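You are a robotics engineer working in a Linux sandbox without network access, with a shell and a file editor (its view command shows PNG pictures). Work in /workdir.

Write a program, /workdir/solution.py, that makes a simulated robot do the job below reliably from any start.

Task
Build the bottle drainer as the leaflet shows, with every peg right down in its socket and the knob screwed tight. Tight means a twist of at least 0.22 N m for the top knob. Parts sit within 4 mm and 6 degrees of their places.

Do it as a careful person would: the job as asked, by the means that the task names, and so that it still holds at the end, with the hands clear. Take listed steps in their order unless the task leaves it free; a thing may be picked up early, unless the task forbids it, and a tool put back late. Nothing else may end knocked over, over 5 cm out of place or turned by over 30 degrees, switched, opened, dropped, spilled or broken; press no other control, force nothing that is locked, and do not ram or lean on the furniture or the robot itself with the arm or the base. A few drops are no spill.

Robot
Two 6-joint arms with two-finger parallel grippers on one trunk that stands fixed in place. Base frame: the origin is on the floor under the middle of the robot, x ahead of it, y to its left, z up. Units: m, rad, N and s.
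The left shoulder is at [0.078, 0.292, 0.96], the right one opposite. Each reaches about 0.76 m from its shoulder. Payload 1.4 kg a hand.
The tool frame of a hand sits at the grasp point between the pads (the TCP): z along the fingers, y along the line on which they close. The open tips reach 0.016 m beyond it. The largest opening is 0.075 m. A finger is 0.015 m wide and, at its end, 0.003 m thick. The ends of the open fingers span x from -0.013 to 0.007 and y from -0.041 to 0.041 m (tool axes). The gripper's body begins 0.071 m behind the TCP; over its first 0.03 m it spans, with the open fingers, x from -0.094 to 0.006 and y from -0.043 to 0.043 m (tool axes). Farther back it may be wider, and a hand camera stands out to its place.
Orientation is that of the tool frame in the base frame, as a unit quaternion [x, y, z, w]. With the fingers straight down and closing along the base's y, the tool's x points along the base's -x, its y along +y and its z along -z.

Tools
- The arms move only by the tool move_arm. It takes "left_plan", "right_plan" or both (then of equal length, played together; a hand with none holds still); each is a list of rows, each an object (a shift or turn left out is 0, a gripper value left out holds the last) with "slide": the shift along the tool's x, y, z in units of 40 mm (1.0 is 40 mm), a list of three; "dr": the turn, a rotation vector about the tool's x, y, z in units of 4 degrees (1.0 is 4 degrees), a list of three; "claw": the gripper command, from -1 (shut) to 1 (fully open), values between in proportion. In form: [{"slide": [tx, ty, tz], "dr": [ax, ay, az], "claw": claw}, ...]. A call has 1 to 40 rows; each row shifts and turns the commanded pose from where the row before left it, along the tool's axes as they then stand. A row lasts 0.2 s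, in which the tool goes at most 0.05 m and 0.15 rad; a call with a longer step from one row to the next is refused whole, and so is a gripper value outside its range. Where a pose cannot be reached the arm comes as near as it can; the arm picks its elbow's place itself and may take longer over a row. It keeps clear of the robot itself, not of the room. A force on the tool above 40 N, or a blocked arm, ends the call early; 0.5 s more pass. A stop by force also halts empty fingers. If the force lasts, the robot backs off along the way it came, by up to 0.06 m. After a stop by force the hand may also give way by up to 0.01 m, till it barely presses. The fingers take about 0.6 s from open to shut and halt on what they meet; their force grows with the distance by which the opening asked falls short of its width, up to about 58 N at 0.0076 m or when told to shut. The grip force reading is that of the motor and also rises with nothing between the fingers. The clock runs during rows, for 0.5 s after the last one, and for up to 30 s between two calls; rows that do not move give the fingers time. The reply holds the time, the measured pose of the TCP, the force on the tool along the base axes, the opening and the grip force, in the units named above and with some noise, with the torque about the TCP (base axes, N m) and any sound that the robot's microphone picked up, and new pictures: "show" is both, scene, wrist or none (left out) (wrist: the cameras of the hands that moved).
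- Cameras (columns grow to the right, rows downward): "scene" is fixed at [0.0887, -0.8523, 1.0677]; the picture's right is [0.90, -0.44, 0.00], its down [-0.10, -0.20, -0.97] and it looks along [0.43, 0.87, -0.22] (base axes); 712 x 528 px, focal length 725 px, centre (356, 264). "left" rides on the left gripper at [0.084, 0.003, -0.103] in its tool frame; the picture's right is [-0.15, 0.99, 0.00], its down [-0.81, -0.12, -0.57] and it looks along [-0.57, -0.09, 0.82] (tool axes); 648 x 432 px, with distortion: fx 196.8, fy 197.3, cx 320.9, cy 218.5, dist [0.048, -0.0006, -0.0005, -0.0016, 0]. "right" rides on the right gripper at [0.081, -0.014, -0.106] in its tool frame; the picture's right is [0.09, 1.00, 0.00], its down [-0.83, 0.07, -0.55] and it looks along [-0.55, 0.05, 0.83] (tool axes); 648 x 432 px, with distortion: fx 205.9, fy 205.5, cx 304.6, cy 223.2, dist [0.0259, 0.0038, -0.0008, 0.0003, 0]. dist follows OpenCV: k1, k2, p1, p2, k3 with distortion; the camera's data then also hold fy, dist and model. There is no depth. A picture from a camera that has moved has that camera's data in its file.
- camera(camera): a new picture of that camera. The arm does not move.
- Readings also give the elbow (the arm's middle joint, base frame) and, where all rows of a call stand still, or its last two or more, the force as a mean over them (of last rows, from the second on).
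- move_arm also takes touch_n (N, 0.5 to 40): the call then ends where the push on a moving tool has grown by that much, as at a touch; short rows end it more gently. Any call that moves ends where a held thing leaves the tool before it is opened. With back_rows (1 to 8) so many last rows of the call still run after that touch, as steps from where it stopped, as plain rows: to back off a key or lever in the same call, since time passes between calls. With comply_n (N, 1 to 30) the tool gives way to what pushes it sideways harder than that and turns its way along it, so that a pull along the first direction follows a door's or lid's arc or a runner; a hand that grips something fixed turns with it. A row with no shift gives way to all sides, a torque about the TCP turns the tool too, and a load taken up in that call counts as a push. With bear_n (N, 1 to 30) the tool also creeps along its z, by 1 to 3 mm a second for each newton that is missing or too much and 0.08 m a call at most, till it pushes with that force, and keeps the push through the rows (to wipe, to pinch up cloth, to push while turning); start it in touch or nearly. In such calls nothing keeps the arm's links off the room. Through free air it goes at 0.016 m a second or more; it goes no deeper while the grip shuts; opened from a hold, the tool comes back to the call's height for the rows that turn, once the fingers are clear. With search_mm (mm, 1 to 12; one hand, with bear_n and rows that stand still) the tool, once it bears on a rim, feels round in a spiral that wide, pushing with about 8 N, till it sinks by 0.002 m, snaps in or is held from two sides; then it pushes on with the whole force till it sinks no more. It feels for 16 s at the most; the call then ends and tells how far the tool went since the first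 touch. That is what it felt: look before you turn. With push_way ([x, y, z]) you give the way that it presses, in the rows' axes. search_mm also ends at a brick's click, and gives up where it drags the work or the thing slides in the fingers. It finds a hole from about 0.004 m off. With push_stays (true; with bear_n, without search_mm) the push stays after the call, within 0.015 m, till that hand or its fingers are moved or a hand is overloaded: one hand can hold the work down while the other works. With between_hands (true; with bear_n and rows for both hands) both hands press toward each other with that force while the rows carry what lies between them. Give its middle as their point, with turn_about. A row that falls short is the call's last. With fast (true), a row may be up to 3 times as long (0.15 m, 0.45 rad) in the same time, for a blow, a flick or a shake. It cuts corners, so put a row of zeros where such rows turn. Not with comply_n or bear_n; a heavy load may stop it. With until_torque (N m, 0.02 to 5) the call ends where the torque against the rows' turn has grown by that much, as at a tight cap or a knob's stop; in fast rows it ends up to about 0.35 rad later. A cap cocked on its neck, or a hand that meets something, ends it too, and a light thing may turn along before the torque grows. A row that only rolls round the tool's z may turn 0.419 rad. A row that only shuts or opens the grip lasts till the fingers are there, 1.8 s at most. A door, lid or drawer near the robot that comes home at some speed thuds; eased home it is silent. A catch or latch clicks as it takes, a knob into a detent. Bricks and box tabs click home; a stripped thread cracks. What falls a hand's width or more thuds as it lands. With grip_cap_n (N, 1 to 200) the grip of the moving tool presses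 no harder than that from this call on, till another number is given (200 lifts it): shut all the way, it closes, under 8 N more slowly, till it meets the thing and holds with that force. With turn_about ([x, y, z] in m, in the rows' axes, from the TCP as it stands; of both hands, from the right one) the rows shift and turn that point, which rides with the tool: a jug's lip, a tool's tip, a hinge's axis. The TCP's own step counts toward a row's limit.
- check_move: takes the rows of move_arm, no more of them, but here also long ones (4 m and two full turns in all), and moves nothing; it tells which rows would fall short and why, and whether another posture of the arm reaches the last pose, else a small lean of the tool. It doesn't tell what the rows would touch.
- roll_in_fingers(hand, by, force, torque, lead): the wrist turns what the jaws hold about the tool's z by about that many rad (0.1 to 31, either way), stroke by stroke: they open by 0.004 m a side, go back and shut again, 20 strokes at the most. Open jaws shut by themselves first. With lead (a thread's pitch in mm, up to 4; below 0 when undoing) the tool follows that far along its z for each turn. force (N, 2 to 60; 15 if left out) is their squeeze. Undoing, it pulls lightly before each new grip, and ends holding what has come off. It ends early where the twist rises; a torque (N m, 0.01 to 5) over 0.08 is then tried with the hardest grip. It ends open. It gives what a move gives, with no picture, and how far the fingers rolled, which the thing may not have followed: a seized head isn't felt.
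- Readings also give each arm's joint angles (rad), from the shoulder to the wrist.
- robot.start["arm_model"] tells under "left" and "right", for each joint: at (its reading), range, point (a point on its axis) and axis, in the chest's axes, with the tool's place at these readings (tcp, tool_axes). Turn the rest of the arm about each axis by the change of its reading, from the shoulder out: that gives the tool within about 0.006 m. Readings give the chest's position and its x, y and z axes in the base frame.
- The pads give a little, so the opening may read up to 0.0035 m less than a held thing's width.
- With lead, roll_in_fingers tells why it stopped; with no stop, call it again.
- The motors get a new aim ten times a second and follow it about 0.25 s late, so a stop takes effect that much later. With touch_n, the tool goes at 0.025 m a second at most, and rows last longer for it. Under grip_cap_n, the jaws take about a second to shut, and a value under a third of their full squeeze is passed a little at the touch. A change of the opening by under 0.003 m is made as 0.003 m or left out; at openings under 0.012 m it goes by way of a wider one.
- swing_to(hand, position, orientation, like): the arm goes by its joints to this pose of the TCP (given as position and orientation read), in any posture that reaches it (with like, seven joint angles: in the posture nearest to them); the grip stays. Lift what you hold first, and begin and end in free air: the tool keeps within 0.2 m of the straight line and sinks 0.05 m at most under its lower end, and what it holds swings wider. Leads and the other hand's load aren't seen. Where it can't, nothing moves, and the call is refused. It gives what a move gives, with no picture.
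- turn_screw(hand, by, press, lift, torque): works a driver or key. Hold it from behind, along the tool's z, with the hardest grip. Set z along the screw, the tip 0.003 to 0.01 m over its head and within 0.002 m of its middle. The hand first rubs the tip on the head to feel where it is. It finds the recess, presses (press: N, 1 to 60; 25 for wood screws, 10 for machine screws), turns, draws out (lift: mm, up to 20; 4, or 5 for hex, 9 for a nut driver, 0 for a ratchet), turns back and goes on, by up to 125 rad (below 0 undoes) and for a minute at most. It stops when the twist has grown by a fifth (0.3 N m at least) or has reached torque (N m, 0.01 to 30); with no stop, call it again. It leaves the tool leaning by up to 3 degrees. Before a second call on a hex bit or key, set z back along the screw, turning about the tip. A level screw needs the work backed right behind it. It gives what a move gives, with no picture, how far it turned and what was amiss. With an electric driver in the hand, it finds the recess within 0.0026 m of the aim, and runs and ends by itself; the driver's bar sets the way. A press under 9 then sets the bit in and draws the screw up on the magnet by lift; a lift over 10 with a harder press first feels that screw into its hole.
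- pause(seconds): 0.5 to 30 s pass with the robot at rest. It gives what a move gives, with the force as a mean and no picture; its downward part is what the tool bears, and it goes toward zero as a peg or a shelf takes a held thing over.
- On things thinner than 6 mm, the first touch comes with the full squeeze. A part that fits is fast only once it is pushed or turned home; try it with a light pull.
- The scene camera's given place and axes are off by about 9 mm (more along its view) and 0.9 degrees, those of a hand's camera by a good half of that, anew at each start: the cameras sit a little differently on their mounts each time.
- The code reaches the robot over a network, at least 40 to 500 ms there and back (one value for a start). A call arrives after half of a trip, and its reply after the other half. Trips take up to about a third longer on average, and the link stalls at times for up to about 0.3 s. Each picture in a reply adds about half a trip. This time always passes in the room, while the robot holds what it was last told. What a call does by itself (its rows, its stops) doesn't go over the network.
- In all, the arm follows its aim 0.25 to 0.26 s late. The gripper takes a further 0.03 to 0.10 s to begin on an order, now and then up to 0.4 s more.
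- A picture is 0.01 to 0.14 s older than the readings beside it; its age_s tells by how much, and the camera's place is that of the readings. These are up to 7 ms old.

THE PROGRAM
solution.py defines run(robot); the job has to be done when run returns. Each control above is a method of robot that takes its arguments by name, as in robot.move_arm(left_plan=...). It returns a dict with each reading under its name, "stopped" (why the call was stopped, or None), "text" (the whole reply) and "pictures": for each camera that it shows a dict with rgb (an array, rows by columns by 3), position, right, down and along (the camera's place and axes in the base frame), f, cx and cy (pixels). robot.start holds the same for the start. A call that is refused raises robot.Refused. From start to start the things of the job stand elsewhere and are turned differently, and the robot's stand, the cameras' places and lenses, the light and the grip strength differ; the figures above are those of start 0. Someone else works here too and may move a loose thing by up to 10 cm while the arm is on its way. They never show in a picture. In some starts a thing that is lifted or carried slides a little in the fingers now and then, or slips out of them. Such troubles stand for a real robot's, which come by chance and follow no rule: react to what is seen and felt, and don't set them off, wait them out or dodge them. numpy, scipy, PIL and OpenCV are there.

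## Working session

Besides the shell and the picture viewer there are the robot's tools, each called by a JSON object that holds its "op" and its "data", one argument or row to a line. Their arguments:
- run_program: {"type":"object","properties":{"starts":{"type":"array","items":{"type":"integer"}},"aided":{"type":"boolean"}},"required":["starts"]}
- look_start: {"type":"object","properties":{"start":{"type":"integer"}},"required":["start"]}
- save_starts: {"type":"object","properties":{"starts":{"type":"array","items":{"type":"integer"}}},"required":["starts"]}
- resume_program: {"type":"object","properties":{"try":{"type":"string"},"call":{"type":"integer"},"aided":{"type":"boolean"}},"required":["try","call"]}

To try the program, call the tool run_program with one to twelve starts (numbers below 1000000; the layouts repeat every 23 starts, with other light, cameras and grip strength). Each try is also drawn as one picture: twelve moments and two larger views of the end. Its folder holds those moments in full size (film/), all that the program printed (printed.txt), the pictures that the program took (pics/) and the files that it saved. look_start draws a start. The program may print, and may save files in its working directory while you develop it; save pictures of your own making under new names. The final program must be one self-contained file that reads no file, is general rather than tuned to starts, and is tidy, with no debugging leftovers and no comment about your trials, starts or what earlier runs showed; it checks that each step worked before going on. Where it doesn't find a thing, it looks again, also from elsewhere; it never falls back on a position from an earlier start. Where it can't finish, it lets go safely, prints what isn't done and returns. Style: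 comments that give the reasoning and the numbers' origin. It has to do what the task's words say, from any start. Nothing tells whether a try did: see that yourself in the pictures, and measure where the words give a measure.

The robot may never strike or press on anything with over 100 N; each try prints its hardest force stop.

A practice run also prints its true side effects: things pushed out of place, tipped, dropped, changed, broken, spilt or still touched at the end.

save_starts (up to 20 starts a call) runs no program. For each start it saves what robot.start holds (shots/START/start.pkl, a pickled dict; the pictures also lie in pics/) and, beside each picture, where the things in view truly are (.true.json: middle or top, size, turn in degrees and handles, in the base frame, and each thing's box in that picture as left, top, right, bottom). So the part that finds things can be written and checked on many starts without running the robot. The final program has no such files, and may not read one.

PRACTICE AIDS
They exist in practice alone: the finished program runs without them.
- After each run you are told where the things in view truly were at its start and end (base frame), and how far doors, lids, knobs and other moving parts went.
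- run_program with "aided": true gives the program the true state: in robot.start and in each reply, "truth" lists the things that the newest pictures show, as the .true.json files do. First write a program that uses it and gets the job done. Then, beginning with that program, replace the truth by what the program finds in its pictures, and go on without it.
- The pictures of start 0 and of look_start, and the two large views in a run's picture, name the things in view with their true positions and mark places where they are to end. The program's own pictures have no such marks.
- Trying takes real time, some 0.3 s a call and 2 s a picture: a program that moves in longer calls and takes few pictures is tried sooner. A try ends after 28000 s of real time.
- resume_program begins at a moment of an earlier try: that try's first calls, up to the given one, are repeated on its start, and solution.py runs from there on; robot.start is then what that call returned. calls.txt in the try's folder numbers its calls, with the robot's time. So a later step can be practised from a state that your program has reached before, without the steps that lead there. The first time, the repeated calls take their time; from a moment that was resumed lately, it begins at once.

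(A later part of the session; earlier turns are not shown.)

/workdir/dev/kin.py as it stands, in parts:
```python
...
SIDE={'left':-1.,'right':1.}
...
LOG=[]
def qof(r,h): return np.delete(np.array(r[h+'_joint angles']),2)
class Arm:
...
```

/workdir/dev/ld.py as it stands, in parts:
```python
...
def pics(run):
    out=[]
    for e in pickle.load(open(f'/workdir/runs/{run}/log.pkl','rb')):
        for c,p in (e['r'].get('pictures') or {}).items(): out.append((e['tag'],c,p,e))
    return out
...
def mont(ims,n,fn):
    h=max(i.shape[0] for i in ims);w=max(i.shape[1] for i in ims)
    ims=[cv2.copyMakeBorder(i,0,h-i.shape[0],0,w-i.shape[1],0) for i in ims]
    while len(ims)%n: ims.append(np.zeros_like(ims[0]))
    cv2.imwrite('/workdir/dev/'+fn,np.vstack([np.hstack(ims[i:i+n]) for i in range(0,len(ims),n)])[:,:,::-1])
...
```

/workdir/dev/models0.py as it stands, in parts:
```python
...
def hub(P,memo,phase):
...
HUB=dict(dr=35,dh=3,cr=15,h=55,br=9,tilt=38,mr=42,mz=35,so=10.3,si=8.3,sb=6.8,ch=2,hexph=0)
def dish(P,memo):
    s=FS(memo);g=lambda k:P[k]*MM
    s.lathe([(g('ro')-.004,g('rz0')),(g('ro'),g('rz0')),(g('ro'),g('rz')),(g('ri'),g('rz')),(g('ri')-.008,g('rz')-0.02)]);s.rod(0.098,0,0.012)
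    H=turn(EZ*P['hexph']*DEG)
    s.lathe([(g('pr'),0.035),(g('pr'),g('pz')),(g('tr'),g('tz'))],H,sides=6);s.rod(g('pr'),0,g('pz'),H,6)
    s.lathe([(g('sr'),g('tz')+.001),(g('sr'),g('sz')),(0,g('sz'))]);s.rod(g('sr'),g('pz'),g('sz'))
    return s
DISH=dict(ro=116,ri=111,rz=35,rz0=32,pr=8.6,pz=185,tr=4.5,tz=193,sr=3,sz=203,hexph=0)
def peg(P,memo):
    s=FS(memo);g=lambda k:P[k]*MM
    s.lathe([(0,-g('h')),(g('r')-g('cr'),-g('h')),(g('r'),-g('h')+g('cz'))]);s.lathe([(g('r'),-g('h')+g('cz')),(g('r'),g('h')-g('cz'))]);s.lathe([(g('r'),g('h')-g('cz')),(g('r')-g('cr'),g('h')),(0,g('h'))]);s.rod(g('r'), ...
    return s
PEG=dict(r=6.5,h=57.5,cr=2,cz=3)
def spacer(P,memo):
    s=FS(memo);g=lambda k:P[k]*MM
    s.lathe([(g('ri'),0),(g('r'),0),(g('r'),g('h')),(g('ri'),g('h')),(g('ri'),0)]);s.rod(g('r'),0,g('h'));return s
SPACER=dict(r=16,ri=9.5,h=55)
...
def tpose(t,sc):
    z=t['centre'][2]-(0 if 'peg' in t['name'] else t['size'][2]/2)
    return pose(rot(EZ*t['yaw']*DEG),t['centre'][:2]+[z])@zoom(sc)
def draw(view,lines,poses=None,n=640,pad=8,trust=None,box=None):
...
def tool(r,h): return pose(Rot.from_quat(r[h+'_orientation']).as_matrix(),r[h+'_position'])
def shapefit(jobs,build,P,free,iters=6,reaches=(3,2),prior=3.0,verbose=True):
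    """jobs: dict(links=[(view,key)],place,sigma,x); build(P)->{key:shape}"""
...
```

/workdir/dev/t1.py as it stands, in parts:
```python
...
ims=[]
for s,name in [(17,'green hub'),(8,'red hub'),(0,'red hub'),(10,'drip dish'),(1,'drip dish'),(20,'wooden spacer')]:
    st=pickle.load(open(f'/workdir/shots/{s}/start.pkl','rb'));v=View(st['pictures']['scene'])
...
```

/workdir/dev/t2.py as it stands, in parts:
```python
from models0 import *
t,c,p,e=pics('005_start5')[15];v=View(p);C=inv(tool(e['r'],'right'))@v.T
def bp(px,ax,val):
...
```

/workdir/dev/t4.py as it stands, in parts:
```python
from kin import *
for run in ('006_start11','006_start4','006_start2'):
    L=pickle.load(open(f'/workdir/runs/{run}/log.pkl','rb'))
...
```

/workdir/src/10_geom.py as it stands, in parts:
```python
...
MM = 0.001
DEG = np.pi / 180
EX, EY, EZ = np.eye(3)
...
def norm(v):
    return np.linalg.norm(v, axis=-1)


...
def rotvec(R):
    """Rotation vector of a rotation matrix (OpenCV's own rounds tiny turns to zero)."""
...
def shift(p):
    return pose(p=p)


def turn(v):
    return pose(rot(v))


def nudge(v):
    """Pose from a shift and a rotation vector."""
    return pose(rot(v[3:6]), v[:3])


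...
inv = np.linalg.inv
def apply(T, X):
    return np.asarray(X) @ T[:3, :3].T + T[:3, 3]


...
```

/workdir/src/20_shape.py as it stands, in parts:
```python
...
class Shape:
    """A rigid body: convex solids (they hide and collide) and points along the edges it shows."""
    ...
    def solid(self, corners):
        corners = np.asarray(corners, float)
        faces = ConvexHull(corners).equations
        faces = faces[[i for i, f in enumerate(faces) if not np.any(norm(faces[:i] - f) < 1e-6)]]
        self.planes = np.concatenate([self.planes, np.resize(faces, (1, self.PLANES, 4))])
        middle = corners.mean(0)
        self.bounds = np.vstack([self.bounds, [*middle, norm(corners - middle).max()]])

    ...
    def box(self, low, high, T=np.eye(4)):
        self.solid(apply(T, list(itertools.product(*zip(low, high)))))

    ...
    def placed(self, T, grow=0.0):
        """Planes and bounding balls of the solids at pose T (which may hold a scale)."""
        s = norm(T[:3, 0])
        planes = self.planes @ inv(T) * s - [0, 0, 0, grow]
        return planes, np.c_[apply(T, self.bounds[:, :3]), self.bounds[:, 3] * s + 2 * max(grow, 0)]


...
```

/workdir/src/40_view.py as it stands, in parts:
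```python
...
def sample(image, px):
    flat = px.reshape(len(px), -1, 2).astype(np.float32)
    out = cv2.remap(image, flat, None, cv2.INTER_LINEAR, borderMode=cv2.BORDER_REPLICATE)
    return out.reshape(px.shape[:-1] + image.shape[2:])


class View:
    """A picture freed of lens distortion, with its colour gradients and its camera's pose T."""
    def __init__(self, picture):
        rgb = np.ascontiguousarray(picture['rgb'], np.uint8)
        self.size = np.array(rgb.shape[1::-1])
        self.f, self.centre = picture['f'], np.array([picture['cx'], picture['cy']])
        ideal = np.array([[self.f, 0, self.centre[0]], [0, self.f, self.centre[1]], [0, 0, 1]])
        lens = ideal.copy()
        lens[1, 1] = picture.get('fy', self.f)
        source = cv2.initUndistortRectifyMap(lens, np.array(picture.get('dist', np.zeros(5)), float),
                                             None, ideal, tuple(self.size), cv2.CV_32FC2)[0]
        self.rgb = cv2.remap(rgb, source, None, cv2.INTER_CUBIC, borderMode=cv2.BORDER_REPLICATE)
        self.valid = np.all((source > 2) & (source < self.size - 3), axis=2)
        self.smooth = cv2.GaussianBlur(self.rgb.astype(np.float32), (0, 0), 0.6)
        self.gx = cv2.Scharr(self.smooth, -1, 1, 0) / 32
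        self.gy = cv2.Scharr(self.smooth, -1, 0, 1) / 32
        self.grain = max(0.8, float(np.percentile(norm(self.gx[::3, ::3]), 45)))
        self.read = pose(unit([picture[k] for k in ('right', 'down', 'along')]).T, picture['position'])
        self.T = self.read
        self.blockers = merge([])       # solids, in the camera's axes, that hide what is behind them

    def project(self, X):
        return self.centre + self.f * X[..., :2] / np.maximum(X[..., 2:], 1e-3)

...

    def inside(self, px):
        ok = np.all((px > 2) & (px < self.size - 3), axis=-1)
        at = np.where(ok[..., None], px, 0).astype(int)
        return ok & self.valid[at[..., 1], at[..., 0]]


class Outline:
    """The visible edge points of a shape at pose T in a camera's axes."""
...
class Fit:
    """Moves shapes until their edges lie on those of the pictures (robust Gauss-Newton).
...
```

```bash
cd /workdir; python3 - <<'E'
s=open('src/40_view.py').read()
s=s.replace('''    def inside(self, px):''','''    def agreement(self, px, normal, blur):
        """How well the picture's edges at these pixels run across these normals: -1 to 1."""
        if blur not in self.fields:
            xx, yy, xy = ((a * b).sum(2) for a, b in
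                          ((self.gx, self.gx), (self.gy, self.gy), (self.gx, self.gy)))
            field = np.dstack([xx - yy, 2 * xy]) / (xx + yy + (4 * self.grain) ** 2)[..., None]
            self.fields[blur] = cv2.GaussianBlur(field, (0, 0), blur) * self.valid[..., None]
        nx, ny = normal[..., 0], normal[..., 1]
        found = sample(self.fields[blur], px)
        return found[..., 0] * (nx * nx - ny * ny) + found[..., 1] * 2 * nx * ny

    def inside(self, px):''')
s=s.replace('''        self.T = self.read
''','''        self.T = self.read
        self.fields = {}
''')
open('src/40_view.py','w').write(s)
E
cd dev; cat >> models0.py <<'E'
def handshape(gap):
    s=Shape()
    for sd in(-1,1):
        s.solid([np.array([x,sd*(gap*500+u),z])*MM for z,u1,xb in((15,2.3,-7),(-12,7.2,-26)) for x in(6.4,xb) for u in(0,u1)])
        s.solid([np.array([x,sd*(gap*500+u),z])*MM for z,u1,xb in((-12,7.2,-26),(-66,29,-70)) for x in(6.4,xb) for u in(0,u1)])
    w=max(.048,gap/2+.024)
    s.box([-.094,-w,-.15],[.0064,w,-.054])
    return s
E
cat > t5.py <<'E'
from models0 import *
HUB.update(hexph=30,dr=33.5);DISH.update(hexph=30)
P={**{'h_'+k:v for k,v in HUB.items()},**{'d_'+k:v for k,v in DISH.items()},**{'p_'+k:v for k,v in PEG.items()},**{'s_'+k:v for k,v in SPACER.items()}}
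M={k:[] for k in 'grdps'}
from functools import lru_cache
@lru_cache(200)
def one(k,items):
    Q=dict(items)
    return {'g':lambda:hub(Q,M['g'],0),'r':lambda:hub(Q,M['r'],30),'d':lambda:dish(Q,M['d']),'p':lambda:peg(Q,M['p']),'s':lambda:spacer(Q,M['s'])}[k]()
def build(P):
    sub=lambda c:tuple((k[2:],v) for k,v in P.items() if k[0]==c)
    return {'green hub':one('g',sub('h')),'red hub':one('r',sub('h')),'drip dish':one('d',sub('d')),'drainer peg':one('p',sub('p')),'wooden spacer':one('s',sub('s'))}
S0=build(P)
g=np.arange(-8,8.1,.8)*DEG;G=np.array(list(itertools.product(g,g,g)));G=G[norm(G)<9*DEG];RG=Rot.from_rotvec(G).as_matrix()
jobs=[]
for run in ['005_start5','005_start10','006_start4','006_start11','006_start2','006_start3']:
    for i,(tag,c,p,e) in enumerate(pics(run)):
        if i==0: sc=[t for t in e['r']['truth'] if t['name']=='drip dish'][0];sc=(sc['size'][0]+sc['size'][2])/0.435
        if c=='scene' or tag=='claw': continue
        v=View(p);Tt=tool(e['r'],c);C=inv(v.T)@Tt;v.blockers=handshape(.075).placed(C,.006)
        obs=[(t['name'],tpose(t,sc)) for t in e['r']['truth']]
        ol=[Outline(v,S0[n],inv(v.T)@T) for n,T in obs]
        if not any(n=='drip dish' and o.weight.sum()>40 for (n,T),o in zip(obs,ol)) and sum(o.weight.sum() for o in ol)<150: continue
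        X=np.vstack([apply(inv(v.T)@T,o.X) for (n,T),o in zip(obs,ol)]);N=np.vstack([o.normal for o in ol]);w=np.concatenate([o.weight for o in ol])
        k=np.random.default_rng(0).choice(len(w),300,p=w/w.sum());X=X[k];N=N[k]
        tc=C[:3,3]
        sco=v.agreement(v.project(np.einsum('hij,nj->hni',RG,X-tc)+tc),N,2.0).mean(1)
        place=lambda x,v=v,obs=obs,tc=tc:[(shift(tc)@nudge(x)@shift(-tc)@inv(v.T))@T for n,T in obs]
        links=[(v,n) for n,T in obs];sg=[.02]*3+[.1]*3
        b=max((Fit([(v,S0[n]) for v,n in links],place,sg,(9,6,3,2),[0,0,0,*G[k]]) for k in np.argsort(-sco)[[0,8]]),key=lambda f:f.score)
        v.fields={};v.smooth=None
        jobs.append(dict(links=links,place=place,sigma=sg,x=b.x,run=run,i=i,c=c,tag=tag,q=np.delete(e['r'][c+'_joint angles'],2),qc=e.get('q'),tc=tc,sc=sc,obs=obs,score=b.score,read=v.read,Tt=Tt,cov=b.covariance))
        v.gx=v.gy=v.rgb=None
    print(run,np.round([j['score'] for j in jobs if j['run']==run],2))
pickle.dump([{k:v for k,v in j.items() if k not in('links','place')} for j in jobs],open('poses.pkl','wb'))
E
time python3 t5.py
```

```text
005_start5 [0.59 0.48 0.51 0.26 0.27 0.38 0.37 0.45 0.51 0.51 0.53 0.56 0.77]
005_start10 [0.58 0.52 0.4  0.46 0.56 0.57 0.51 0.42 0.46 0.49 0.51 0.42]
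006_start4 [0.5  0.6  0.52 0.54 0.51 0.25 0.41 0.49 0.49 0.53 0.53 0.48 0.31 0.25
 0.6  0.52 0.54 0.53 0.43 0.37 0.33 0.46 0.63 0.4  0.54 0.57 0.19 0.59
 0.51 0.5  0.5  0.52 0.5  0.5  0.49 0.53 0.43 0.52 0.52 0.51 0.36 0.36
 0.48 0.5  0.55 0.51 0.54 0.48 0.4  0.49 0.48 0.46 0.34 0.34 0.32 0.53
 0.53 0.52]
006_start11 [0.49 0.55 0.49 0.51 0.51 0.45 0.49 0.48 0.48 0.48 0.54 0.54 0.53 0.53
 0.52 0.51 0.57 0.58 0.56 0.56 0.55 0.52 0.54 0.53 0.51 0.51 0.64 0.47
 0.54 0.53 0.46 0.54 0.35 0.56 0.44 0.25 0.45 0.49 0.47 0.56 0.34 0.47
 0.5  0.38 0.57 0.57 0.58 0.47 0.57 0.48 0.34 0.52 0.51 0.31 0.13 0.12
 0.17 0.23]
006_start2 [0.48 0.53 0.53 0.49 0.49 0.54 0.5  0.51 0.49 0.44 0.52 0.47 0.61 0.53
 0.53 0.5  0.54 0.55 0.55 0.55 0.57 0.44 0.42 0.54 0.53 0.54 0.5  0.51
 0.46 0.47 0.5  0.28 0.27 0.19 0.26 0.28 0.31 0.45 0.47 0.46 0.45 0.45
 0.26 0.48 0.36 0.46 0.48 0.5  0.48 0.48 0.48 0.47 0.47 0.48 0.47 0.47
 0.49 0.51 0.47 0.49 0.49 0.49]
006_start3 [0.53 0.49 0.51 0.51 0.4  0.44 0.44 0.35 0.54 0.54 0.54 0.5  0.53 0.55
 0.31 0.2  0.43 0.49 0.33 0.28 0.3  0.25 0.36 0.41 0.43 0.46 0.56 0.54
 0.56 0.55 0.55 0.54 0.56 0.44 0.55 0.42 0.54 0.53 0.54 0.5  0.55 0.52
 0.54 0.53 0.59 0.57 0.53 0.59 0.57 0.6  0.53 0.45 0.48 0.49 0.47]
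real	2m26.657s
user	2m19.130s
sys	0m11.196s
```

```bash
cd /workdir/dev; sed -n '1,/^S0=build/p' t5.py > shp.py; cat >> shp.py <<'E'
def load(J):
    out=[]
    for run in sorted({j['run'] for j in J}):
        PP=pics(run)
        for j in J:
            if j['run']!=run: continue
            v=View(PP[j['i']][2]);v.smooth=None;v.blockers=handshape(.075).placed(inv(v.T)@j['Tt'],.006)
            j=dict(j);j['place']=lambda x,v=v,obs=j['obs'],tc=j['tc']:[(shift(tc)@nudge(x)@shift(-tc)@inv(v.T))@T for n,T in obs]
            j['links']=[(v,n) for n,T in j['obs']];yield j
E
cat > t6.py <<'E'
from shp import *
J=pickle.load(open('poses.pkl','rb'))
jobs=list(load([j for k,j in enumerate(J) if j['score']>0.48 and (j['tag'] not in('dish','dish back','start') or k%4==0)]));print(len(jobs))
free=[k for k in P if k not in('h_sb','h_ch')]
shapefit(jobs,build,P,free,7,(3,2))
pickle.dump(P,open('P.pkl','wb'))
ims=[]
for tag,nm in [('post','drip dish'),('dish','drip dish'),('rack','drainer peg'),('red hub','red hub')]:
    js=[j for j in jobs if j['tag']==tag]
    for j in js[:1]+js[-1:]:
        f=j['fit'];k=max((k for k in range(len(f.lines)) if j['links'][k][1]==nm),key=lambda k:f.seen[k])
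        ims.append(draw(j['links'][0][0],f.lines,f.poses,500,trust=f.trust,box=[k]))
mont(ims,4,'a.jpg')
E
time python3 t6.py
```

```text
77
0 0.531 1.139
1 0.57 1.006
2 0.598 0.71
3 0.616 0.502
4 0.623 0.31
5 0.626 0.183
6 0.626 0.134
{'h_dr': (32.7, 0.03), 'h_dh': (0.01, 0.04), 'h_cr': (16.14, 0.02), 'h_h': (54.86, 0.04), 'h_br': (9.55, 0.04), 'h_tilt': (35.36, 0.05), 'h_mr': (41.46, 0.01), 'h_mz': (33.34, 0.03), 'h_so': (10.17, 0.01), 'h_si': (7.88, 0.01), 'h_hexph': (29.97, 0.09), 'd_ro': (116.58, 0.02), 'd_ri': (109.95, 0.02), 'd_rz': (31.32, 0.03), 'd_rz0': (29.87, 0.04), 'd_pr': (9.19, 0.01), 'd_pz': (184.26, 0.06), 'd_tr': (4.5, 1.35), 'd_tz': (193.54, 2.68), 'd_sr': (3.6, 0.03), 'd_sz': (203.01, 0.07), 'd_hexph': (29.83, 0.07), 'p_r': (6.48, 0.0), 'p_h': (57.29, 0.03), 'p_cr': (1.35, 0.02), 'p_cz': (2.25, 0.1), 's_r': (16.01, 0.03), 's_ri': (9.53, 0.06), 's_h': (54.55, 0.06)}
real	0m56.379s
user	1m27.587s
sys	0m0.855s
```

View /workdir/dev/a.jpg

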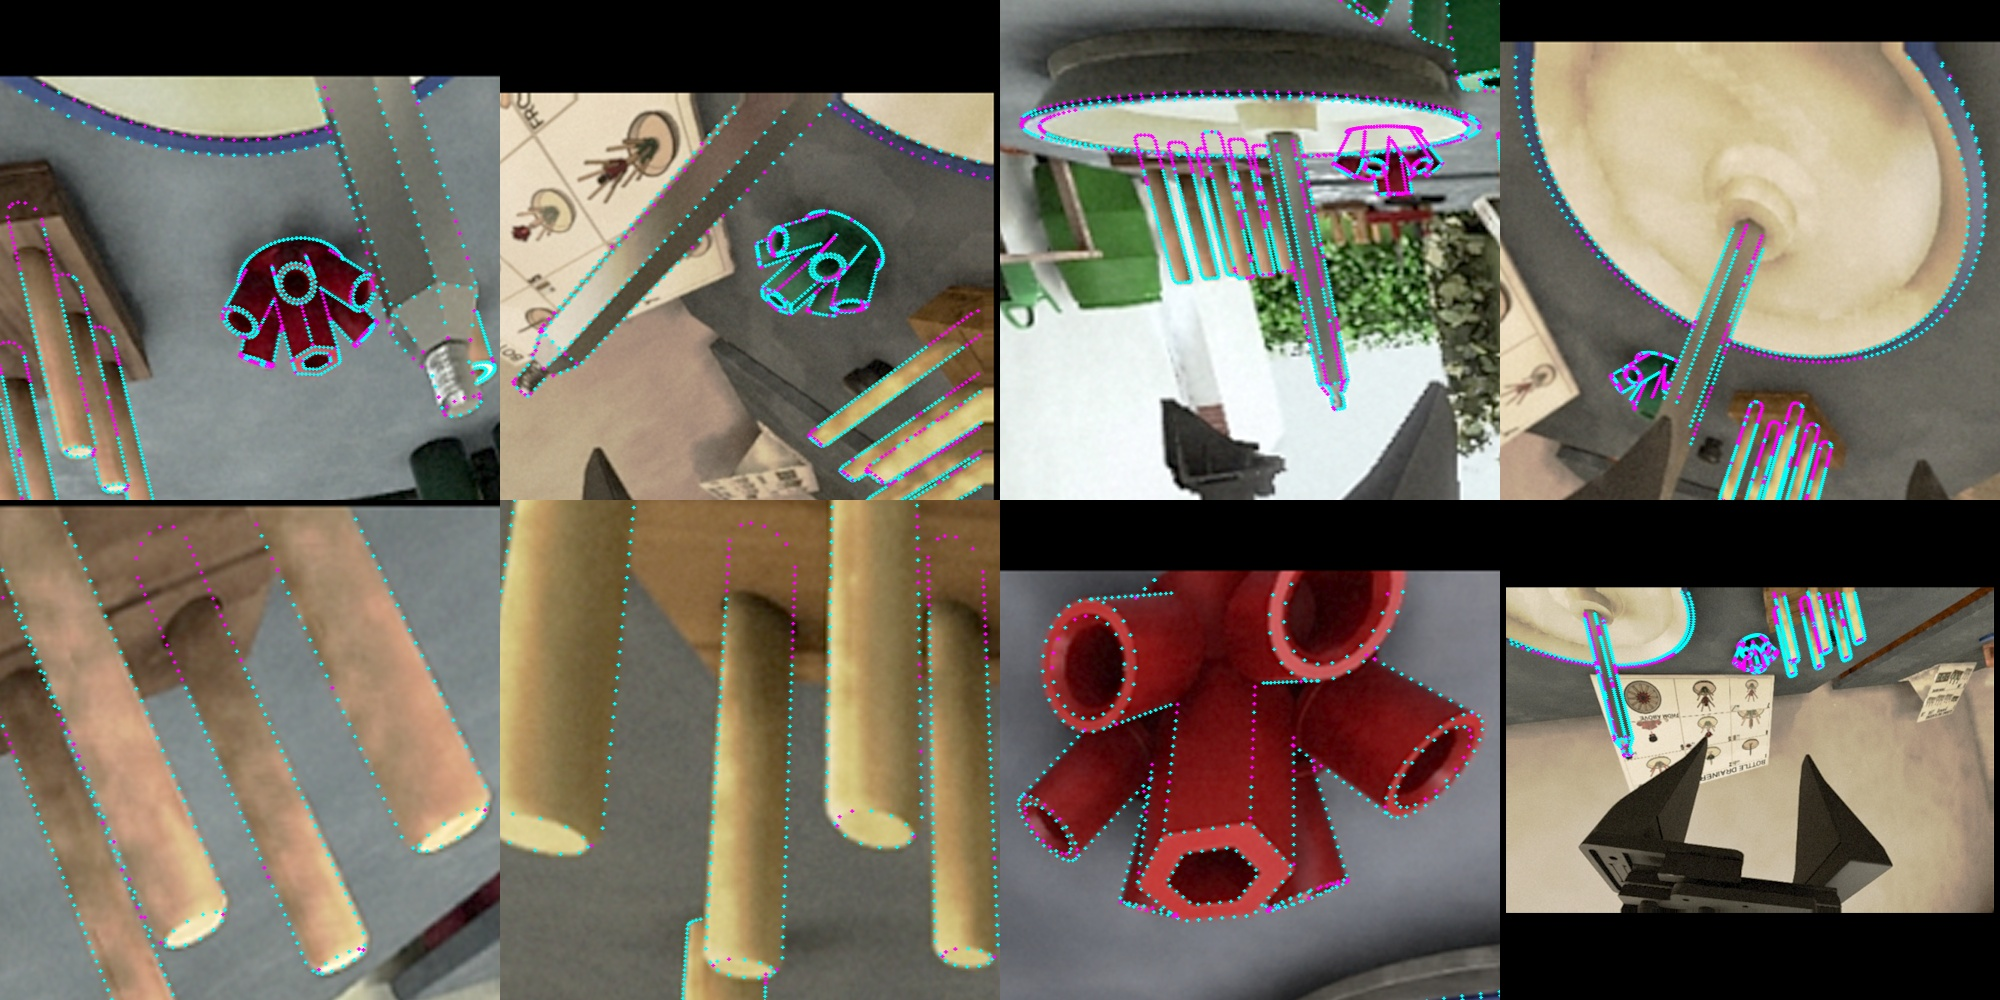

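```bash
cd /workdir/dev; export OMP_NUM_THREADS=1; cat > t7.py <<'E'
from shp import *
J=pickle.load(open('poses.pkl','rb'));P=pickle.load(open('P.pkl','rb'));P['h_dh']=2;S0=build(P)
out=[]
for j in load([j for j in J if j['score']>0.42]):
    f=Fit([(v,S0[n]) for v,n in j['links']],j['place'],j['sigma'],(4,2),j['x'])
    o={k:v for k,v in j.items() if k not in('links','place')};o.update(x=f.x,cov=f.covariance,score=f.score)
    o['true']=inv(shift(j['tc'])@nudge(f.x)@shift(-j['tc'])@inv(j['read']));out.append(o)
pickle.dump(out,open('poses2.pkl','wb'))
E
python3 t7.py; cat > t8.py <<'E'
from models0 import *
import kin
from scipy.optimize import least_squares
np.set_printoptions(suppress=True,linewidth=200,precision=1)
J=pickle.load(open('poses2.pkl','rb'))
def frames(h,q):
    s=kin.SIDE[h];F=[]
    T=shift([.06,-s*.3,.96])@turn(EZ*s*q[0]);F.append((T,s*EZ))
    T=T@shift([.02,0,0])@turn(EY*q[1]);F.append((T,EY))
    T=T@shift([0,0,.264])@turn(EY*(q[2]-.2402));F.append((T,EY))
    T=T@shift([0,0,.2522])@turn(EY*(q[3]+.2402));F.append((T,EY))
    T=T@shift([0,0,.074])@turn(EX*s*(q[4]-np.pi/2));F.append((T,s*EX))
    T=T@turn(EZ*s*q[5]);F.append((T,s*EZ))
    return F,T@shift([.044,0,.1663])
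def grav(h,q):
    F,T=frames(h,q)
    ms=[(1,1.4,[0,0,.13]),(2,1.0,[0,0,.125]),(3,.46,[-.04,0,.06]),(4,.4,[0,0,.01]),(5,.7,[0,0,.07])]
    return np.array([sum(np.cross(apply(F[k][0],c)-A[:3,3],-9.81*m*EZ)@(A[:3,:3]@ax) for k,m,c in ms if k>=i) for i,(A,ax) in enumerate(F)])
if __name__=='__main__':
  for run in ['006_start11','006_start4','006_start2','006_start3']:
   for h in('left','right'):
    js=[j for j in J if j['run']==run and j['c']==h and j['score']>.52]
    mt=inv(js[0]['Tt'])@js[0]['read']
    for j in js: j['g']=grav(h,j['q']);j['L']=np.linalg.cholesky(inv(j['cov']+np.diag([.0004]*3+[.0015]*3)**2)).T;j['lag']=np.zeros(6) if j['qc'] is None else j['q']-j['qc']
    def err(j,x,mode):
        dq=x[6:12].copy()
        if mode>=1: dq+=x[12:18]*j['g']/[1,5,5,1,1,1]
        if mode>=2: dq+=x[18:24]*(j['q']-[.5,.5,1.5,.5,1.57,0])
        B=nudge(x[24:30]) if mode>=3 else np.eye(4)
        b=shift([.06,-kin.SIDE[h]*.3,.96])
        T=b@B@inv(b)@frames(h,j['q']+dq)[1]@inv(frames(h,j['q'])[1])@j['read']@inv(mt)@nudge(x[:6])@mt
        E=shift(-j['tc'])@inv(j['true'])@T@shift(j['tc']);return np.r_[E[:3,3],rotvec(E)]
    print(run,h,len(js),'raw',np.sqrt(np.mean([err(j,np.zeros(30),0)**2 for j in js],0))*1e3)
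    for mode in range(4):
        o=least_squares(lambda x:np.r_[np.concatenate([j['L']@err(j,x,mode) for j in js]),x/np.r_[[.01]*3,[.006]*3,[.03]*24]],np.zeros(30),loss='soft_l1')
        print('  ',mode,'cost %.0f'%o.cost,np.median([np.abs(err(j,o.x,mode)) for j in js],0)*1.48e3,'|',*[o.x[6*k:6*k+6]*1e3 for k in range(mode+2)])
E
python3 t8.py
```

```text
006_start11 left 29 raw [ 1.   1.5  5.  15.5 18.5 41.6]
   0 cost 220 [1.3 1.  1.4 3.4 3.  4.7] | [ -3.4  -1.7   3.2  -7.1 -12.4   1. ] [  5.1   0.6  -1.2  -0.6   8.8 -39.3]
   1 cost 200 [1.2 0.9 1.3 2.3 3.4 3.7] | [ -3.5  -1.9   4.   -7.4 -13.8   1.1] [  4.7  -7.8 -10.1  -3.9   8.4 -39.5] [0.  2.9 8.9 5.9 7.3 0. ]
   2 cost 183 [1.1 0.7 1.3 3.1 3.  2.4] | [ -3.   -1.6   3.1  -7.  -13.3   1.1] [  5.4 -30.6   9.4  -8.    8.7 -38.5] [-0.  16.2 -9.9  8.2 19.4 -0. ] [ -3.4 -22.9  -1.5   1.7   3.8  -3.5]
   3 cost 152 [1.2 0.5 1.  2.7 2.8 1. ] | [ -3.3  -1.    3.6  -5.  -11.5   1.2] [  1.4  -7.9   3.3  -9.1   7.4 -39. ] [ 0.   9.7 -5.4  9.2 22.8  0. ] [ -3.6 -13.5  -1.2   1.7   1.4  -2.3] [-1.6 -0.8  0.  -4.1 -9.8 -1.4]
006_start11 right 16 raw [ 5.3  2.3  6.  16.4 15.5 42.7]
   0 cost 232 [1.6 1.4 1.7 6.5 5.1 9.7] | [-3.2  7.4  6.5  2.  -6.4 -1.2] [  4.3   3.5  -4.8  19.1  22.2 -32.5]
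   1 cost 215 [1.3 1.5 1.9 3.1 6.9 5.4] | [-2.5  7.5  5.5  1.9 -3.  -1.2] [  5.6   8.3   1.4  22.1  23.3 -32.9] [ -0.   -0.9  -6.4  -7.  -25.3   0. ]
   2 cost 179 [1.6 1.1 1.  2.6 2.4 7.3] | [-2.3  8.   5.8 -0.5 -1.8 -1.4] [  5.9 -58.7  -9.1  37.4  25.8 -32.5] [  0.   33.4   0.1 -23.9 -31.3  -0. ] [ -1.3 -45.7  10.1 -10.6  -3.4  -7.1]
   3 cost 54 [0.6 0.6 0.3 1.9 2.3 1.7] | [-2.9  7.7  2.4 -3.3 -5.2 -1.1] [  1.6  -5.9   2.7  19.8  21.8 -30.7] [-0.   9.9  4.1 -5.   1.   0. ] [ 0.3 -8.6  0.3 -5.9 -6.5 -2.3] [  4.5   3.   -2.5   2.4 -20.2   1.6]
006_start4 left 21 raw [ 3.6  8.4  3.2 46.  38.3 58.9]
   0 cost 380 [ 1.9  1.7  3.6 10.2  5.9  5.6] | [-0.8 -4.5 -4.9 -4.2 -8.   1.2] [  4.4 -18.6  24.2 -54.4  -2.7 -49. ]
   1 cost 324 [3.  1.2 2.2 7.3 4.  4.9] | [-0.3 -3.7 -3.9 -5.5 -8.3  1.2] [  4.7 -26.7   4.3 -51.5  -4.7 -49.5] [-0.   2.1 19.7  1.9 12.3  0. ]
   2 cost 313 [2.7 1.2 2.1 8.1 5.4 4.7] | [-0.5 -3.3 -2.8 -4.5 -6.   1.2] [  4.6 -16.5   8.1 -64.   -4.8 -49.1] [ 0.  -4.3 19.2 12.3  2.8 -0. ] [ 5.4 22.3  2.7  7.1 -1.2 -2.2]
   3 cost 173 [1.2 1.3 1.  2.1 3.4 1.9] | [-3.7 -0.9 -2.4  7.  -2.5  1.3] [ -3.4  -5.8 -11.3 -53.3  -2.9 -52.3] [ 0.   7.6 10.6  7.5 17.2 -0. ] [-4.  -8.2  1.1  1.1  0.4 -2.7] [-11.6  -2.5  -3.5  -3.7 -16.9   3.4]
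006_start4 right 22 raw [ 4.7  1.3  4.3  8.4 12.  21.2]
   0 cost 191 [1.  1.1 1.3 2.5 3.9 3.6] | [-5.5 -2.1  2.  -2.5 -6.5 -0.6] [  0.2   9.8 -12.   19.9  10.3 -16.5]
   1 cost 173 [1.  1.  0.8 3.5 5.2 4.4] | [-5.6 -1.8  3.  -3.8 -8.6 -0.6] [  0.2   4.1 -20.2  15.   11.  -16.8] [0.  1.  7.6 8.9 9.2 0. ]
   2 cost 143 [0.8 1.  0.8 3.3 2.9 4.2] | [-5.1 -1.8  3.3 -4.5 -7.2 -0.7] [  0.2   6.6 -22.7  13.4  12.6 -17.6] [  0.   -0.2   8.9   9.7 -80.4   0. ] [ -3.4   5.2   2.5   0.8 -38.5  -6.3]
   3 cost 87 [0.7 0.6 0.5 1.6 1.9 1.4] | [-4.9 -1.8  2.7 -5.4 -5.3 -0.5] [  1.5  21.6  -9.4   9.8  12.5 -13.4] [ -0.   -2.8   9.9   8.8 -46.6   0. ] [ -1.4  14.    2.3   1.3 -33.7  -2.3] [  3.3   0.6  -0.4   7.  -19.1   1.5]
006_start2 left 28 raw [ 1.6  3.3  3.2 12.6 16.1 19. ]
   0 cost 328 [1.4 2.6 1.5 4.  5.7 3.4] | [ 2.6  0.8 -1.7 -6.8 -5.6 -0.8] [ -4.   -2.5  11.4 -15.8 -11.1  18.5]
   1 cost 298 [1.5 2.3 1.6 3.5 4.9 3.2] | [ 2.9  0.6 -1.2 -6.2 -3.7 -0.9] [ -4.  -13.   11.1 -18.3 -11.4  18.2] [-0.   4.   2.1  2.4 -6.3  0. ]
   2 cost 282 [1.1 1.9 1.9 2.8 4.5 3.8] | [ 3.   0.5 -0.9 -5.4 -1.7 -0.9] [ -4.3 -15.   20.7 -20.4 -11.6  17.2] [ -0.    3.2  -1.2  -0.2 -30.5  -0. ] [ 2.4 -4.1 -6.5 -5.6 -7.5 -3. ]
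   3 cost 134 [0.9 0.7 1.1 1.8 2.8 1.7] | [ 2.8  2.1  0.8 -2.  -0.6 -0.9] [ -3.1  -2.8   6.3 -18.6 -15.1  23.1] [  0.    7.9   1.5   4.5 -17.1  -0. ] [ -2.   -5.2  -0.3  -1.2 -11.9  -2.1] [ -3.6  -0.1  -1.1   0.5 -21.2   3.1]
006_start2 right 4 raw [22.4  8.1  8.2 14.7 30.6 98.8]
   0 cost 104 [0.2 1.2 2.5 1.  1.6 1.2] | [  3.4  -7.3  41.9 122.5 -18.5  -0.8] [  24.8 -176.3  160.2  -26.4  -19.2  -67.3]
   1 cost 100 [0.3 1.3 2.  0.9 0.9 1.9] | [ -1.2  -8.7  49.3 120.5 -39.8  -0.7] [ 40.9 -46.4 155.9 -50.2 -28.4 -40.9] [   0.  -105.3   -3.4   83.4    0.5    0. ]
   2 cost 77 [0.5 0.3 1.4 0.9 2.  1.2] | [ -5.3  -6.8  43.9  83.8 -76.   -0.7] [ 51.6  -6.5  48.2 -11.1  23.5 -26.4] [  -0.  -124.     8.8  -60.8  -13.2   -0. ] [ -62.8 -270.1   57.  -224.8 -126.     1.9]
   3 cost 50 [0.3 0.3 0.4 0.8 0.7 0.8] | [ 20.8  26.1   4.8  38.4 -12.5   0.6] [ 28.1  -1.6  46.  -21.8  54.   22.1] [ -0.    0.9 -10.2 -26.4  -9.8   0. ] [ 30.9  10.2 327.9 -89.7 -40.1  20.2] [  67.4   13.6  -11.   212.  -137.4   25.7]
006_start3 left 12 raw [ 7.  11.   4.8 46.  23.6 22.3]
   0 cost 244 [3.  0.6 2.7 3.4 6.  8.6] | [ -0.1   1.2 -12.7   2.2  -3.7   0.6] [ 19.5  14.1  -2.7 -51.6  25.2 -17.6]
   1 cost 241 [3.2 0.4 2.7 3.4 5.  7.1] | [  0.1   1.2 -12.    3.   -2.6   0.6] [ 19.9   4.    6.3 -49.   29.  -17.7] [-0.   3.4 -6.4 -2.2 16.7  0. ]
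   2 cost 203 [3.2 0.4 3.3 2.1 4.1 2.2] | [  0.9   0.5 -12.4  -2.   -3.5   0.7] [ 14.5  56.6 -24.1  -0.6  20.7 -17.8] [  0.  -24.3  24.6 -54.3  75.5  -0. ] [  6.5  19.2 -21.9 -40.2  29.7  -6.4]
   3 cost 70 [0.4 0.4 0.6 1.4 2.7 1. ] | [-4.1  2.2 -4.5 -0.5  2.6  0.7] [  2.5   5.   -2.4 -42.4   5.5 -19.9] [-0.   4.6 -0.6 -5.1 73.6 -0. ] [-3.2 -1.3 -1.7 -7.8 17.3 -2.9] [-13.7   0.   -3.2  -0.5 -24.1  -2.5]
006_start3 right 28 raw [ 3.9  3.1  6.3 22.1 21.1 41.5]
   0 cost 421 [2.8 1.6 1.2 5.3 6.1 8. ] | [ -6.6   7.3   3.4  -4.7 -10.2  -0.7] [ -4.   17.9 -28.6  56.5   5.9 -33.7]
   1 cost 401 [2.6 1.1 1.4 4.8 6.5 5.6] | [-6.5  7.3  3.3 -3.4 -8.8 -0.6] [ -4.2  18.4 -30.9  44.    5.1 -33. ] [ 0.  -0.5  2.5 10.  -7.1  0. ]
   2 cost 360 [2.4 1.  1.1 3.9 4.5 7.5] | [-6.   7.   3.2 -4.4 -9.2 -0.6] [ -3.6 -20.2 -24.8  50.2   6.3 -31.4] [ -0.   20.5  -4.2   3.3 -63.   -0. ] [  0.  -32.    0.8  -3.4 -21.4  -5. ]
   3 cost 210 [1.2 0.7 0.8 1.4 3.3 2.7] | [-6.4  6.9 -2.5 -4.5 -6.2 -0.7] [ -1.8   1.9  -1.9  42.5   0.1 -27. ] [ -0.    5.   -4.6  10.3 -12.8  -0. ] [ 3.3  2.1  0.9  3.6 -6.6 -2.9] [  8.5   2.6  -4.7  -4.3 -14.5  -1.8]
```

```bash
cd /workdir/dev; export OMP_NUM_THREADS=1; cat > t9.py <<'E'
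from t8 import *
G=[]
for run in ['006_start11','006_start4','006_start2','006_start3']:
   for h in('left','right'):
    js=[j for j in J if j['run']==run and j['c']==h and j['score']>.54]
    if len(js)<10: continue
    for j in js:
        j['g']=grav(h,j['q']);j['L']=np.linalg.cholesky(inv(j['cov']+np.diag([.0004]*3+[.0015]*3)**2)).T
        F,T=frames(h,j['q']);C=j['read'];tcp=T[:3,3];Rc=C[:3,:3]
        tw=lambda p,w:np.r_[Rc.T@np.cross(w,tcp-p),Rc.T@w]
        tr=lambda v:np.r_[Rc.T@v,0,0,0]
        E=shift(-j['tc'])@inv(j['read'])@j['true']@shift(j['tc']);j['e']=np.r_[E[:3,3],rotvec(E)]
        ax=[tw(A[:3,3],A[:3,:3]@a) for A,a in F];b=F[0][0][:3,3];a2=F[1][0][:3,1]
        j['B']=dict(mount=[tr(v)*s for v,s in zip(Rc.T,(.003,.003,.005))]+[tw(C[:3,3],v)*.005 for v in Rc.T],
          off=[a*s for a,s in zip(ax,[.005,.01,.01,.04,.02,.04])],
          base=[tr(v)*.005 for v in np.eye(3)]+[tw(b,v)*s for v,s in zip(np.eye(3)[:2],(.005,.02))],
          grav=[ax[k]*j['g'][k]*s for k,s in((1,.002),(2,.002),(3,.01),(4,.01))],
          flex=[tw(b-[0,0,.06],a2)*j['g'][1]*.003],
          gain=[ax[k]*(j['q'][k]-[.5,.5,1.5,.5,1.57,0][k])*.01 for k in range(6)],
          sin2=[ax[k]*f(2*j['q'][k])*.005 for k in range(6) for f in(np.sin,np.cos)],
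          length=[tr(F[k][0][:3,2])*.002 for k in (1,2,3,5)],
          play=[ax[k]*np.tanh(j['g'][k]/.05)*.01 for k in(3,4)],
          geo=[f for k in range(5) for v in F[k][0][:3,:3].T for f in (tr(v)*.001,tw(F[k][0][:3,3],v)*.005)],
          sag=[tr(EZ)*.003*j['g'][1]/5],
          )
    G.append((run,h,js))
def fit(js,keys,w):
    A=np.vstack([w_*j['L']@np.array([c for k in keys for c in j['B'][k]]).T for j,w_ in zip(js,w)]);y=np.concatenate([w_*j['L']@j['e'] for j,w_ in zip(js,w)])
    return np.linalg.solve(A.T@A+np.eye(A.shape[1]),A.T@y)
res=lambda j,keys,x:j['e']-np.array([c for k in keys for c in j['B'][k]]).T@x
for extra in [[],['base'],['base','grav'],['base','flex'],['base','gain'],['base','sin2'],['base','length'],['base','play'],['base','geo'],['grav','flex','geo'],['base','grav','play'],['base','grav','gain','play','length']]:
    keys=['mount','off']+extra;E=[];X=[]
    for run,h,js in G:
        w=np.ones(len(js))
        for it in range(4):
            x=fit(js,keys,w);w=np.array([1/np.sqrt(1+np.sum((j['L']@res(j,keys,x))**2)/15) for j in js])
        X.append(x)
        for i,j in enumerate(js):
            w2=w.copy();w2[i]=0;r=res(j,keys,fit(js,keys,w2));E.append(np.r_[r*1.48e3,np.sum((j['L']@r)**2)])
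    print(extra,np.median(np.abs(E),0))
    if extra==['base','grav','play']: np.set_printoptions(precision=2);print(np.array(X)[:,6:]);print(np.mean(X,0),np.std(X,0))
for run,h,js in G:
    for a,b in zip(js,js[1:]):
        if 'back' in b['tag'] and b['i']==a['i']+1: print(run,h,(b['e']-a['e'])*1e3,(b['q']-a['q'])*1e3)
E
python3 t9.py
```

```text
[] [ 1.9  1.8  1.8  5.6  5.2  5.6 62.8]
['base'] [ 1.2  0.8  1.1  3.8  3.8  3.2 27.1]
['base', 'grav'] [ 1.2  0.8  1.   2.2  3.1  2.7 20.1]
['base', 'flex'] [ 1.2  0.8  1.   3.1  3.6  3.2 24.4]
['base', 'gain'] [ 1.3  0.9  1.   2.6  3.1  2.7 20.2]
['base', 'sin2'] [ 1.2  0.9  1.2  2.9  3.3  2.8 22.7]
['base', 'length'] [ 1.2  0.9  1.1  3.9  3.8  3.2 25.6]
['base', 'play'] [ 1.2  0.8  1.1  3.4  3.4  3.3 25. ]
['base', 'geo'] [ 1.3  0.9  1.1  3.8  3.7  3.6 25.1]
['grav', 'flex', 'geo'] [ 1.8  1.2  1.3  3.7  3.8  3.4 38.9]
['base', 'grav', 'play'] [ 1.2  0.8  1.   2.3  3.   2.8 19.5]
[[ 0.36 -0.13 -0.11 -0.18  0.37 -0.99 -0.18 -0.29  0.06 -0.55 -0.44  0.32  0.38  0.65  1.2  -0.04  0.08]
 [ 0.52  0.64  1.03  0.26  1.08 -0.72  0.84  0.57 -0.3   0.51 -1.06  0.39 -0.07  0.31  0.34  0.07  0.34]
 [-1.44 -0.61 -0.14 -1.27 -0.21 -1.32 -2.19 -0.56 -0.55 -0.4  -0.85  0.56  0.48  0.39  0.96  0.21  0.14]
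 [ 0.7   0.41  0.1   0.25  0.63 -0.35  0.91  0.15 -0.24  1.4  -1.02  0.48  0.44  0.79  0.65  0.06  0.46]
 [-1.09  0.27  0.68 -0.47 -0.77  0.61 -0.59  0.02 -0.18  0.08 -1.11  0.44  0.32  0.56  0.27 -0.11  0.26]
 [ 0.3   0.42  0.79 -1.43  0.27 -0.59 -2.63 -0.16 -0.2   0.   -1.1   0.45 -0.21  0.51  0.68 -0.36  0.25]
 [-0.73  0.66 -0.92  1.16 -0.03 -0.63  1.66  0.49 -0.93 -0.88 -0.78  0.43 -0.12  0.45  0.54  0.29  0.17]]
[ 0.58  0.68  0.43 -0.9   0.36  0.13 -0.2   0.24  0.2  -0.24  0.19 -0.57 -0.31  0.03 -0.33  0.02 -0.91  0.44  0.17  0.52  0.66  0.02  0.24] [1.05 1.08 0.53 0.83 0.66 0.5  0.8  0.42 0.63 0.85 0.55 0.56 1.5  0.38 0.3  0.7  0.22 0.07 0.27 0.15 0.31 0.2  0.12]
['base', 'grav', 'gain', 'play', 'length'] [ 1.1   0.84  0.94  2.46  3.02  2.2  16.21]
006_start11 left [-1.81  0.58  2.14  0.77 -6.34  0.46] [  7.   0.   5. -10.   0.   3.]
006_start11 left [ 1.83 -1.5  -1.75  0.68  4.01 -2.73] [-13.  40. -16. -18. -19. -22.]
006_start11 left [-0.02 -0.67  0.04  0.13 -0.19  0.78] [  2.  -2.  36. -18.   0.   2.]
006_start11 left [ 1.83  0.33  2.36 -0.46  4.36 -0.45] [-12.  35. -28.  -8. -22. -18.]
006_start11 left [-1.82  0.9  -1.52 -2.59 -4.61 -0.09] [ 7. -3.  5. 10. 16.  3.]
006_start11 right [ 1.45  1.89 -0.83 -2.89  2.56 -1.22] [ 14. -26.  16.   5.   0.   0.]
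006_start11 right [-1.6  -1.51  0.76  4.64 -0.53  3.16] [-14.  28. -14. -28. -30. -23.]
006_start4 left [-0.57 -0.5  -1.92 -1.72 -2.12  6.53] [-21.   0. -21. -33. -35. -46.]
006_start4 left [ 0.96  0.84  0.5   2.12  3.25 -1.04] [ -3.  21. -10. -26.  -8. -10.]
006_start4 right [ 0.22  0.11 -0.59 -0.15  0.15 -0.51] [  2.   7. -12.  12.   2.  -2.]
006_start4 right [-2.11 -0.42  1.42  1.54 -2.78 -0.07] [ -9.  28. -11.  -2. -21. -10.]
006_start2 left [-1.79  0.71  0.66 -0.54 -2.36  0.91] [ 5.  2.  0. 18. 15. -4.]
006_start2 left [ 1.64 -0.83 -0.08  1.75  0.53 -0.4 ] [ -7.  33. -23. -16. -15. -17.]
006_start2 left [ 0.75  0.39 -0.17 -1.58  1.59 -1.32] [  0. -23.  -5.  14.  14.  15.]
006_start2 left [ 1.08 -0.92  1.35  2.99  3.1   0.23] [-10.  24.  -7. -17. -20. -17.]
006_start2 left [ 0.15  2.02  1.46 -1.75 -2.08  0.74] [  5.  17. -42.  18.   4.   4.]
006_start2 left [ 0.   -3.45  0.9   5.88  4.81 -3.68] [ -4.  11.  36. -11. -17. -19.]
006_start3 left [ 0.51 -0.06 -0.42 -0.23  1.12 -0.85] [ 0. -6.  7. 21. 14. 12.]
006_start3 left [ 2.05 -0.27  2.57  0.81  4.34  1.39] [ -6.  39. -12. -19. -12.  -9.]
006_start3 right [ 0.55 -0.09 -1.74 -1.34  3.13 -2.  ] [  7. -17.  21.  26.  12.  16.]
006_start3 right [-0.66 -0.15  1.65  0.92 -3.78  2.54] [ -6.  17. -19. -26. -17. -20.]
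006_start3 right [ 0.24  0.12 -0.14 -0.03  0.11  0.88] [-2.  3.  7. 13. 16.  5.]
006_start3 right [-2.13  0.19 -1.32 -0.47 -5.05 -1.44] [ -4.  30.  -5. -30. -12.  -5.]
006_start3 right [ 1.95 -1.22  2.71 -0.38  7.56 -1.48] [  9.   2. -31.  22.   2.  -1.]
006_start3 right [-1.86  0.42 -3.09 -1.52 -6.32  1.34] [-12.  33.  -9. -24. -20.  -6.]
```

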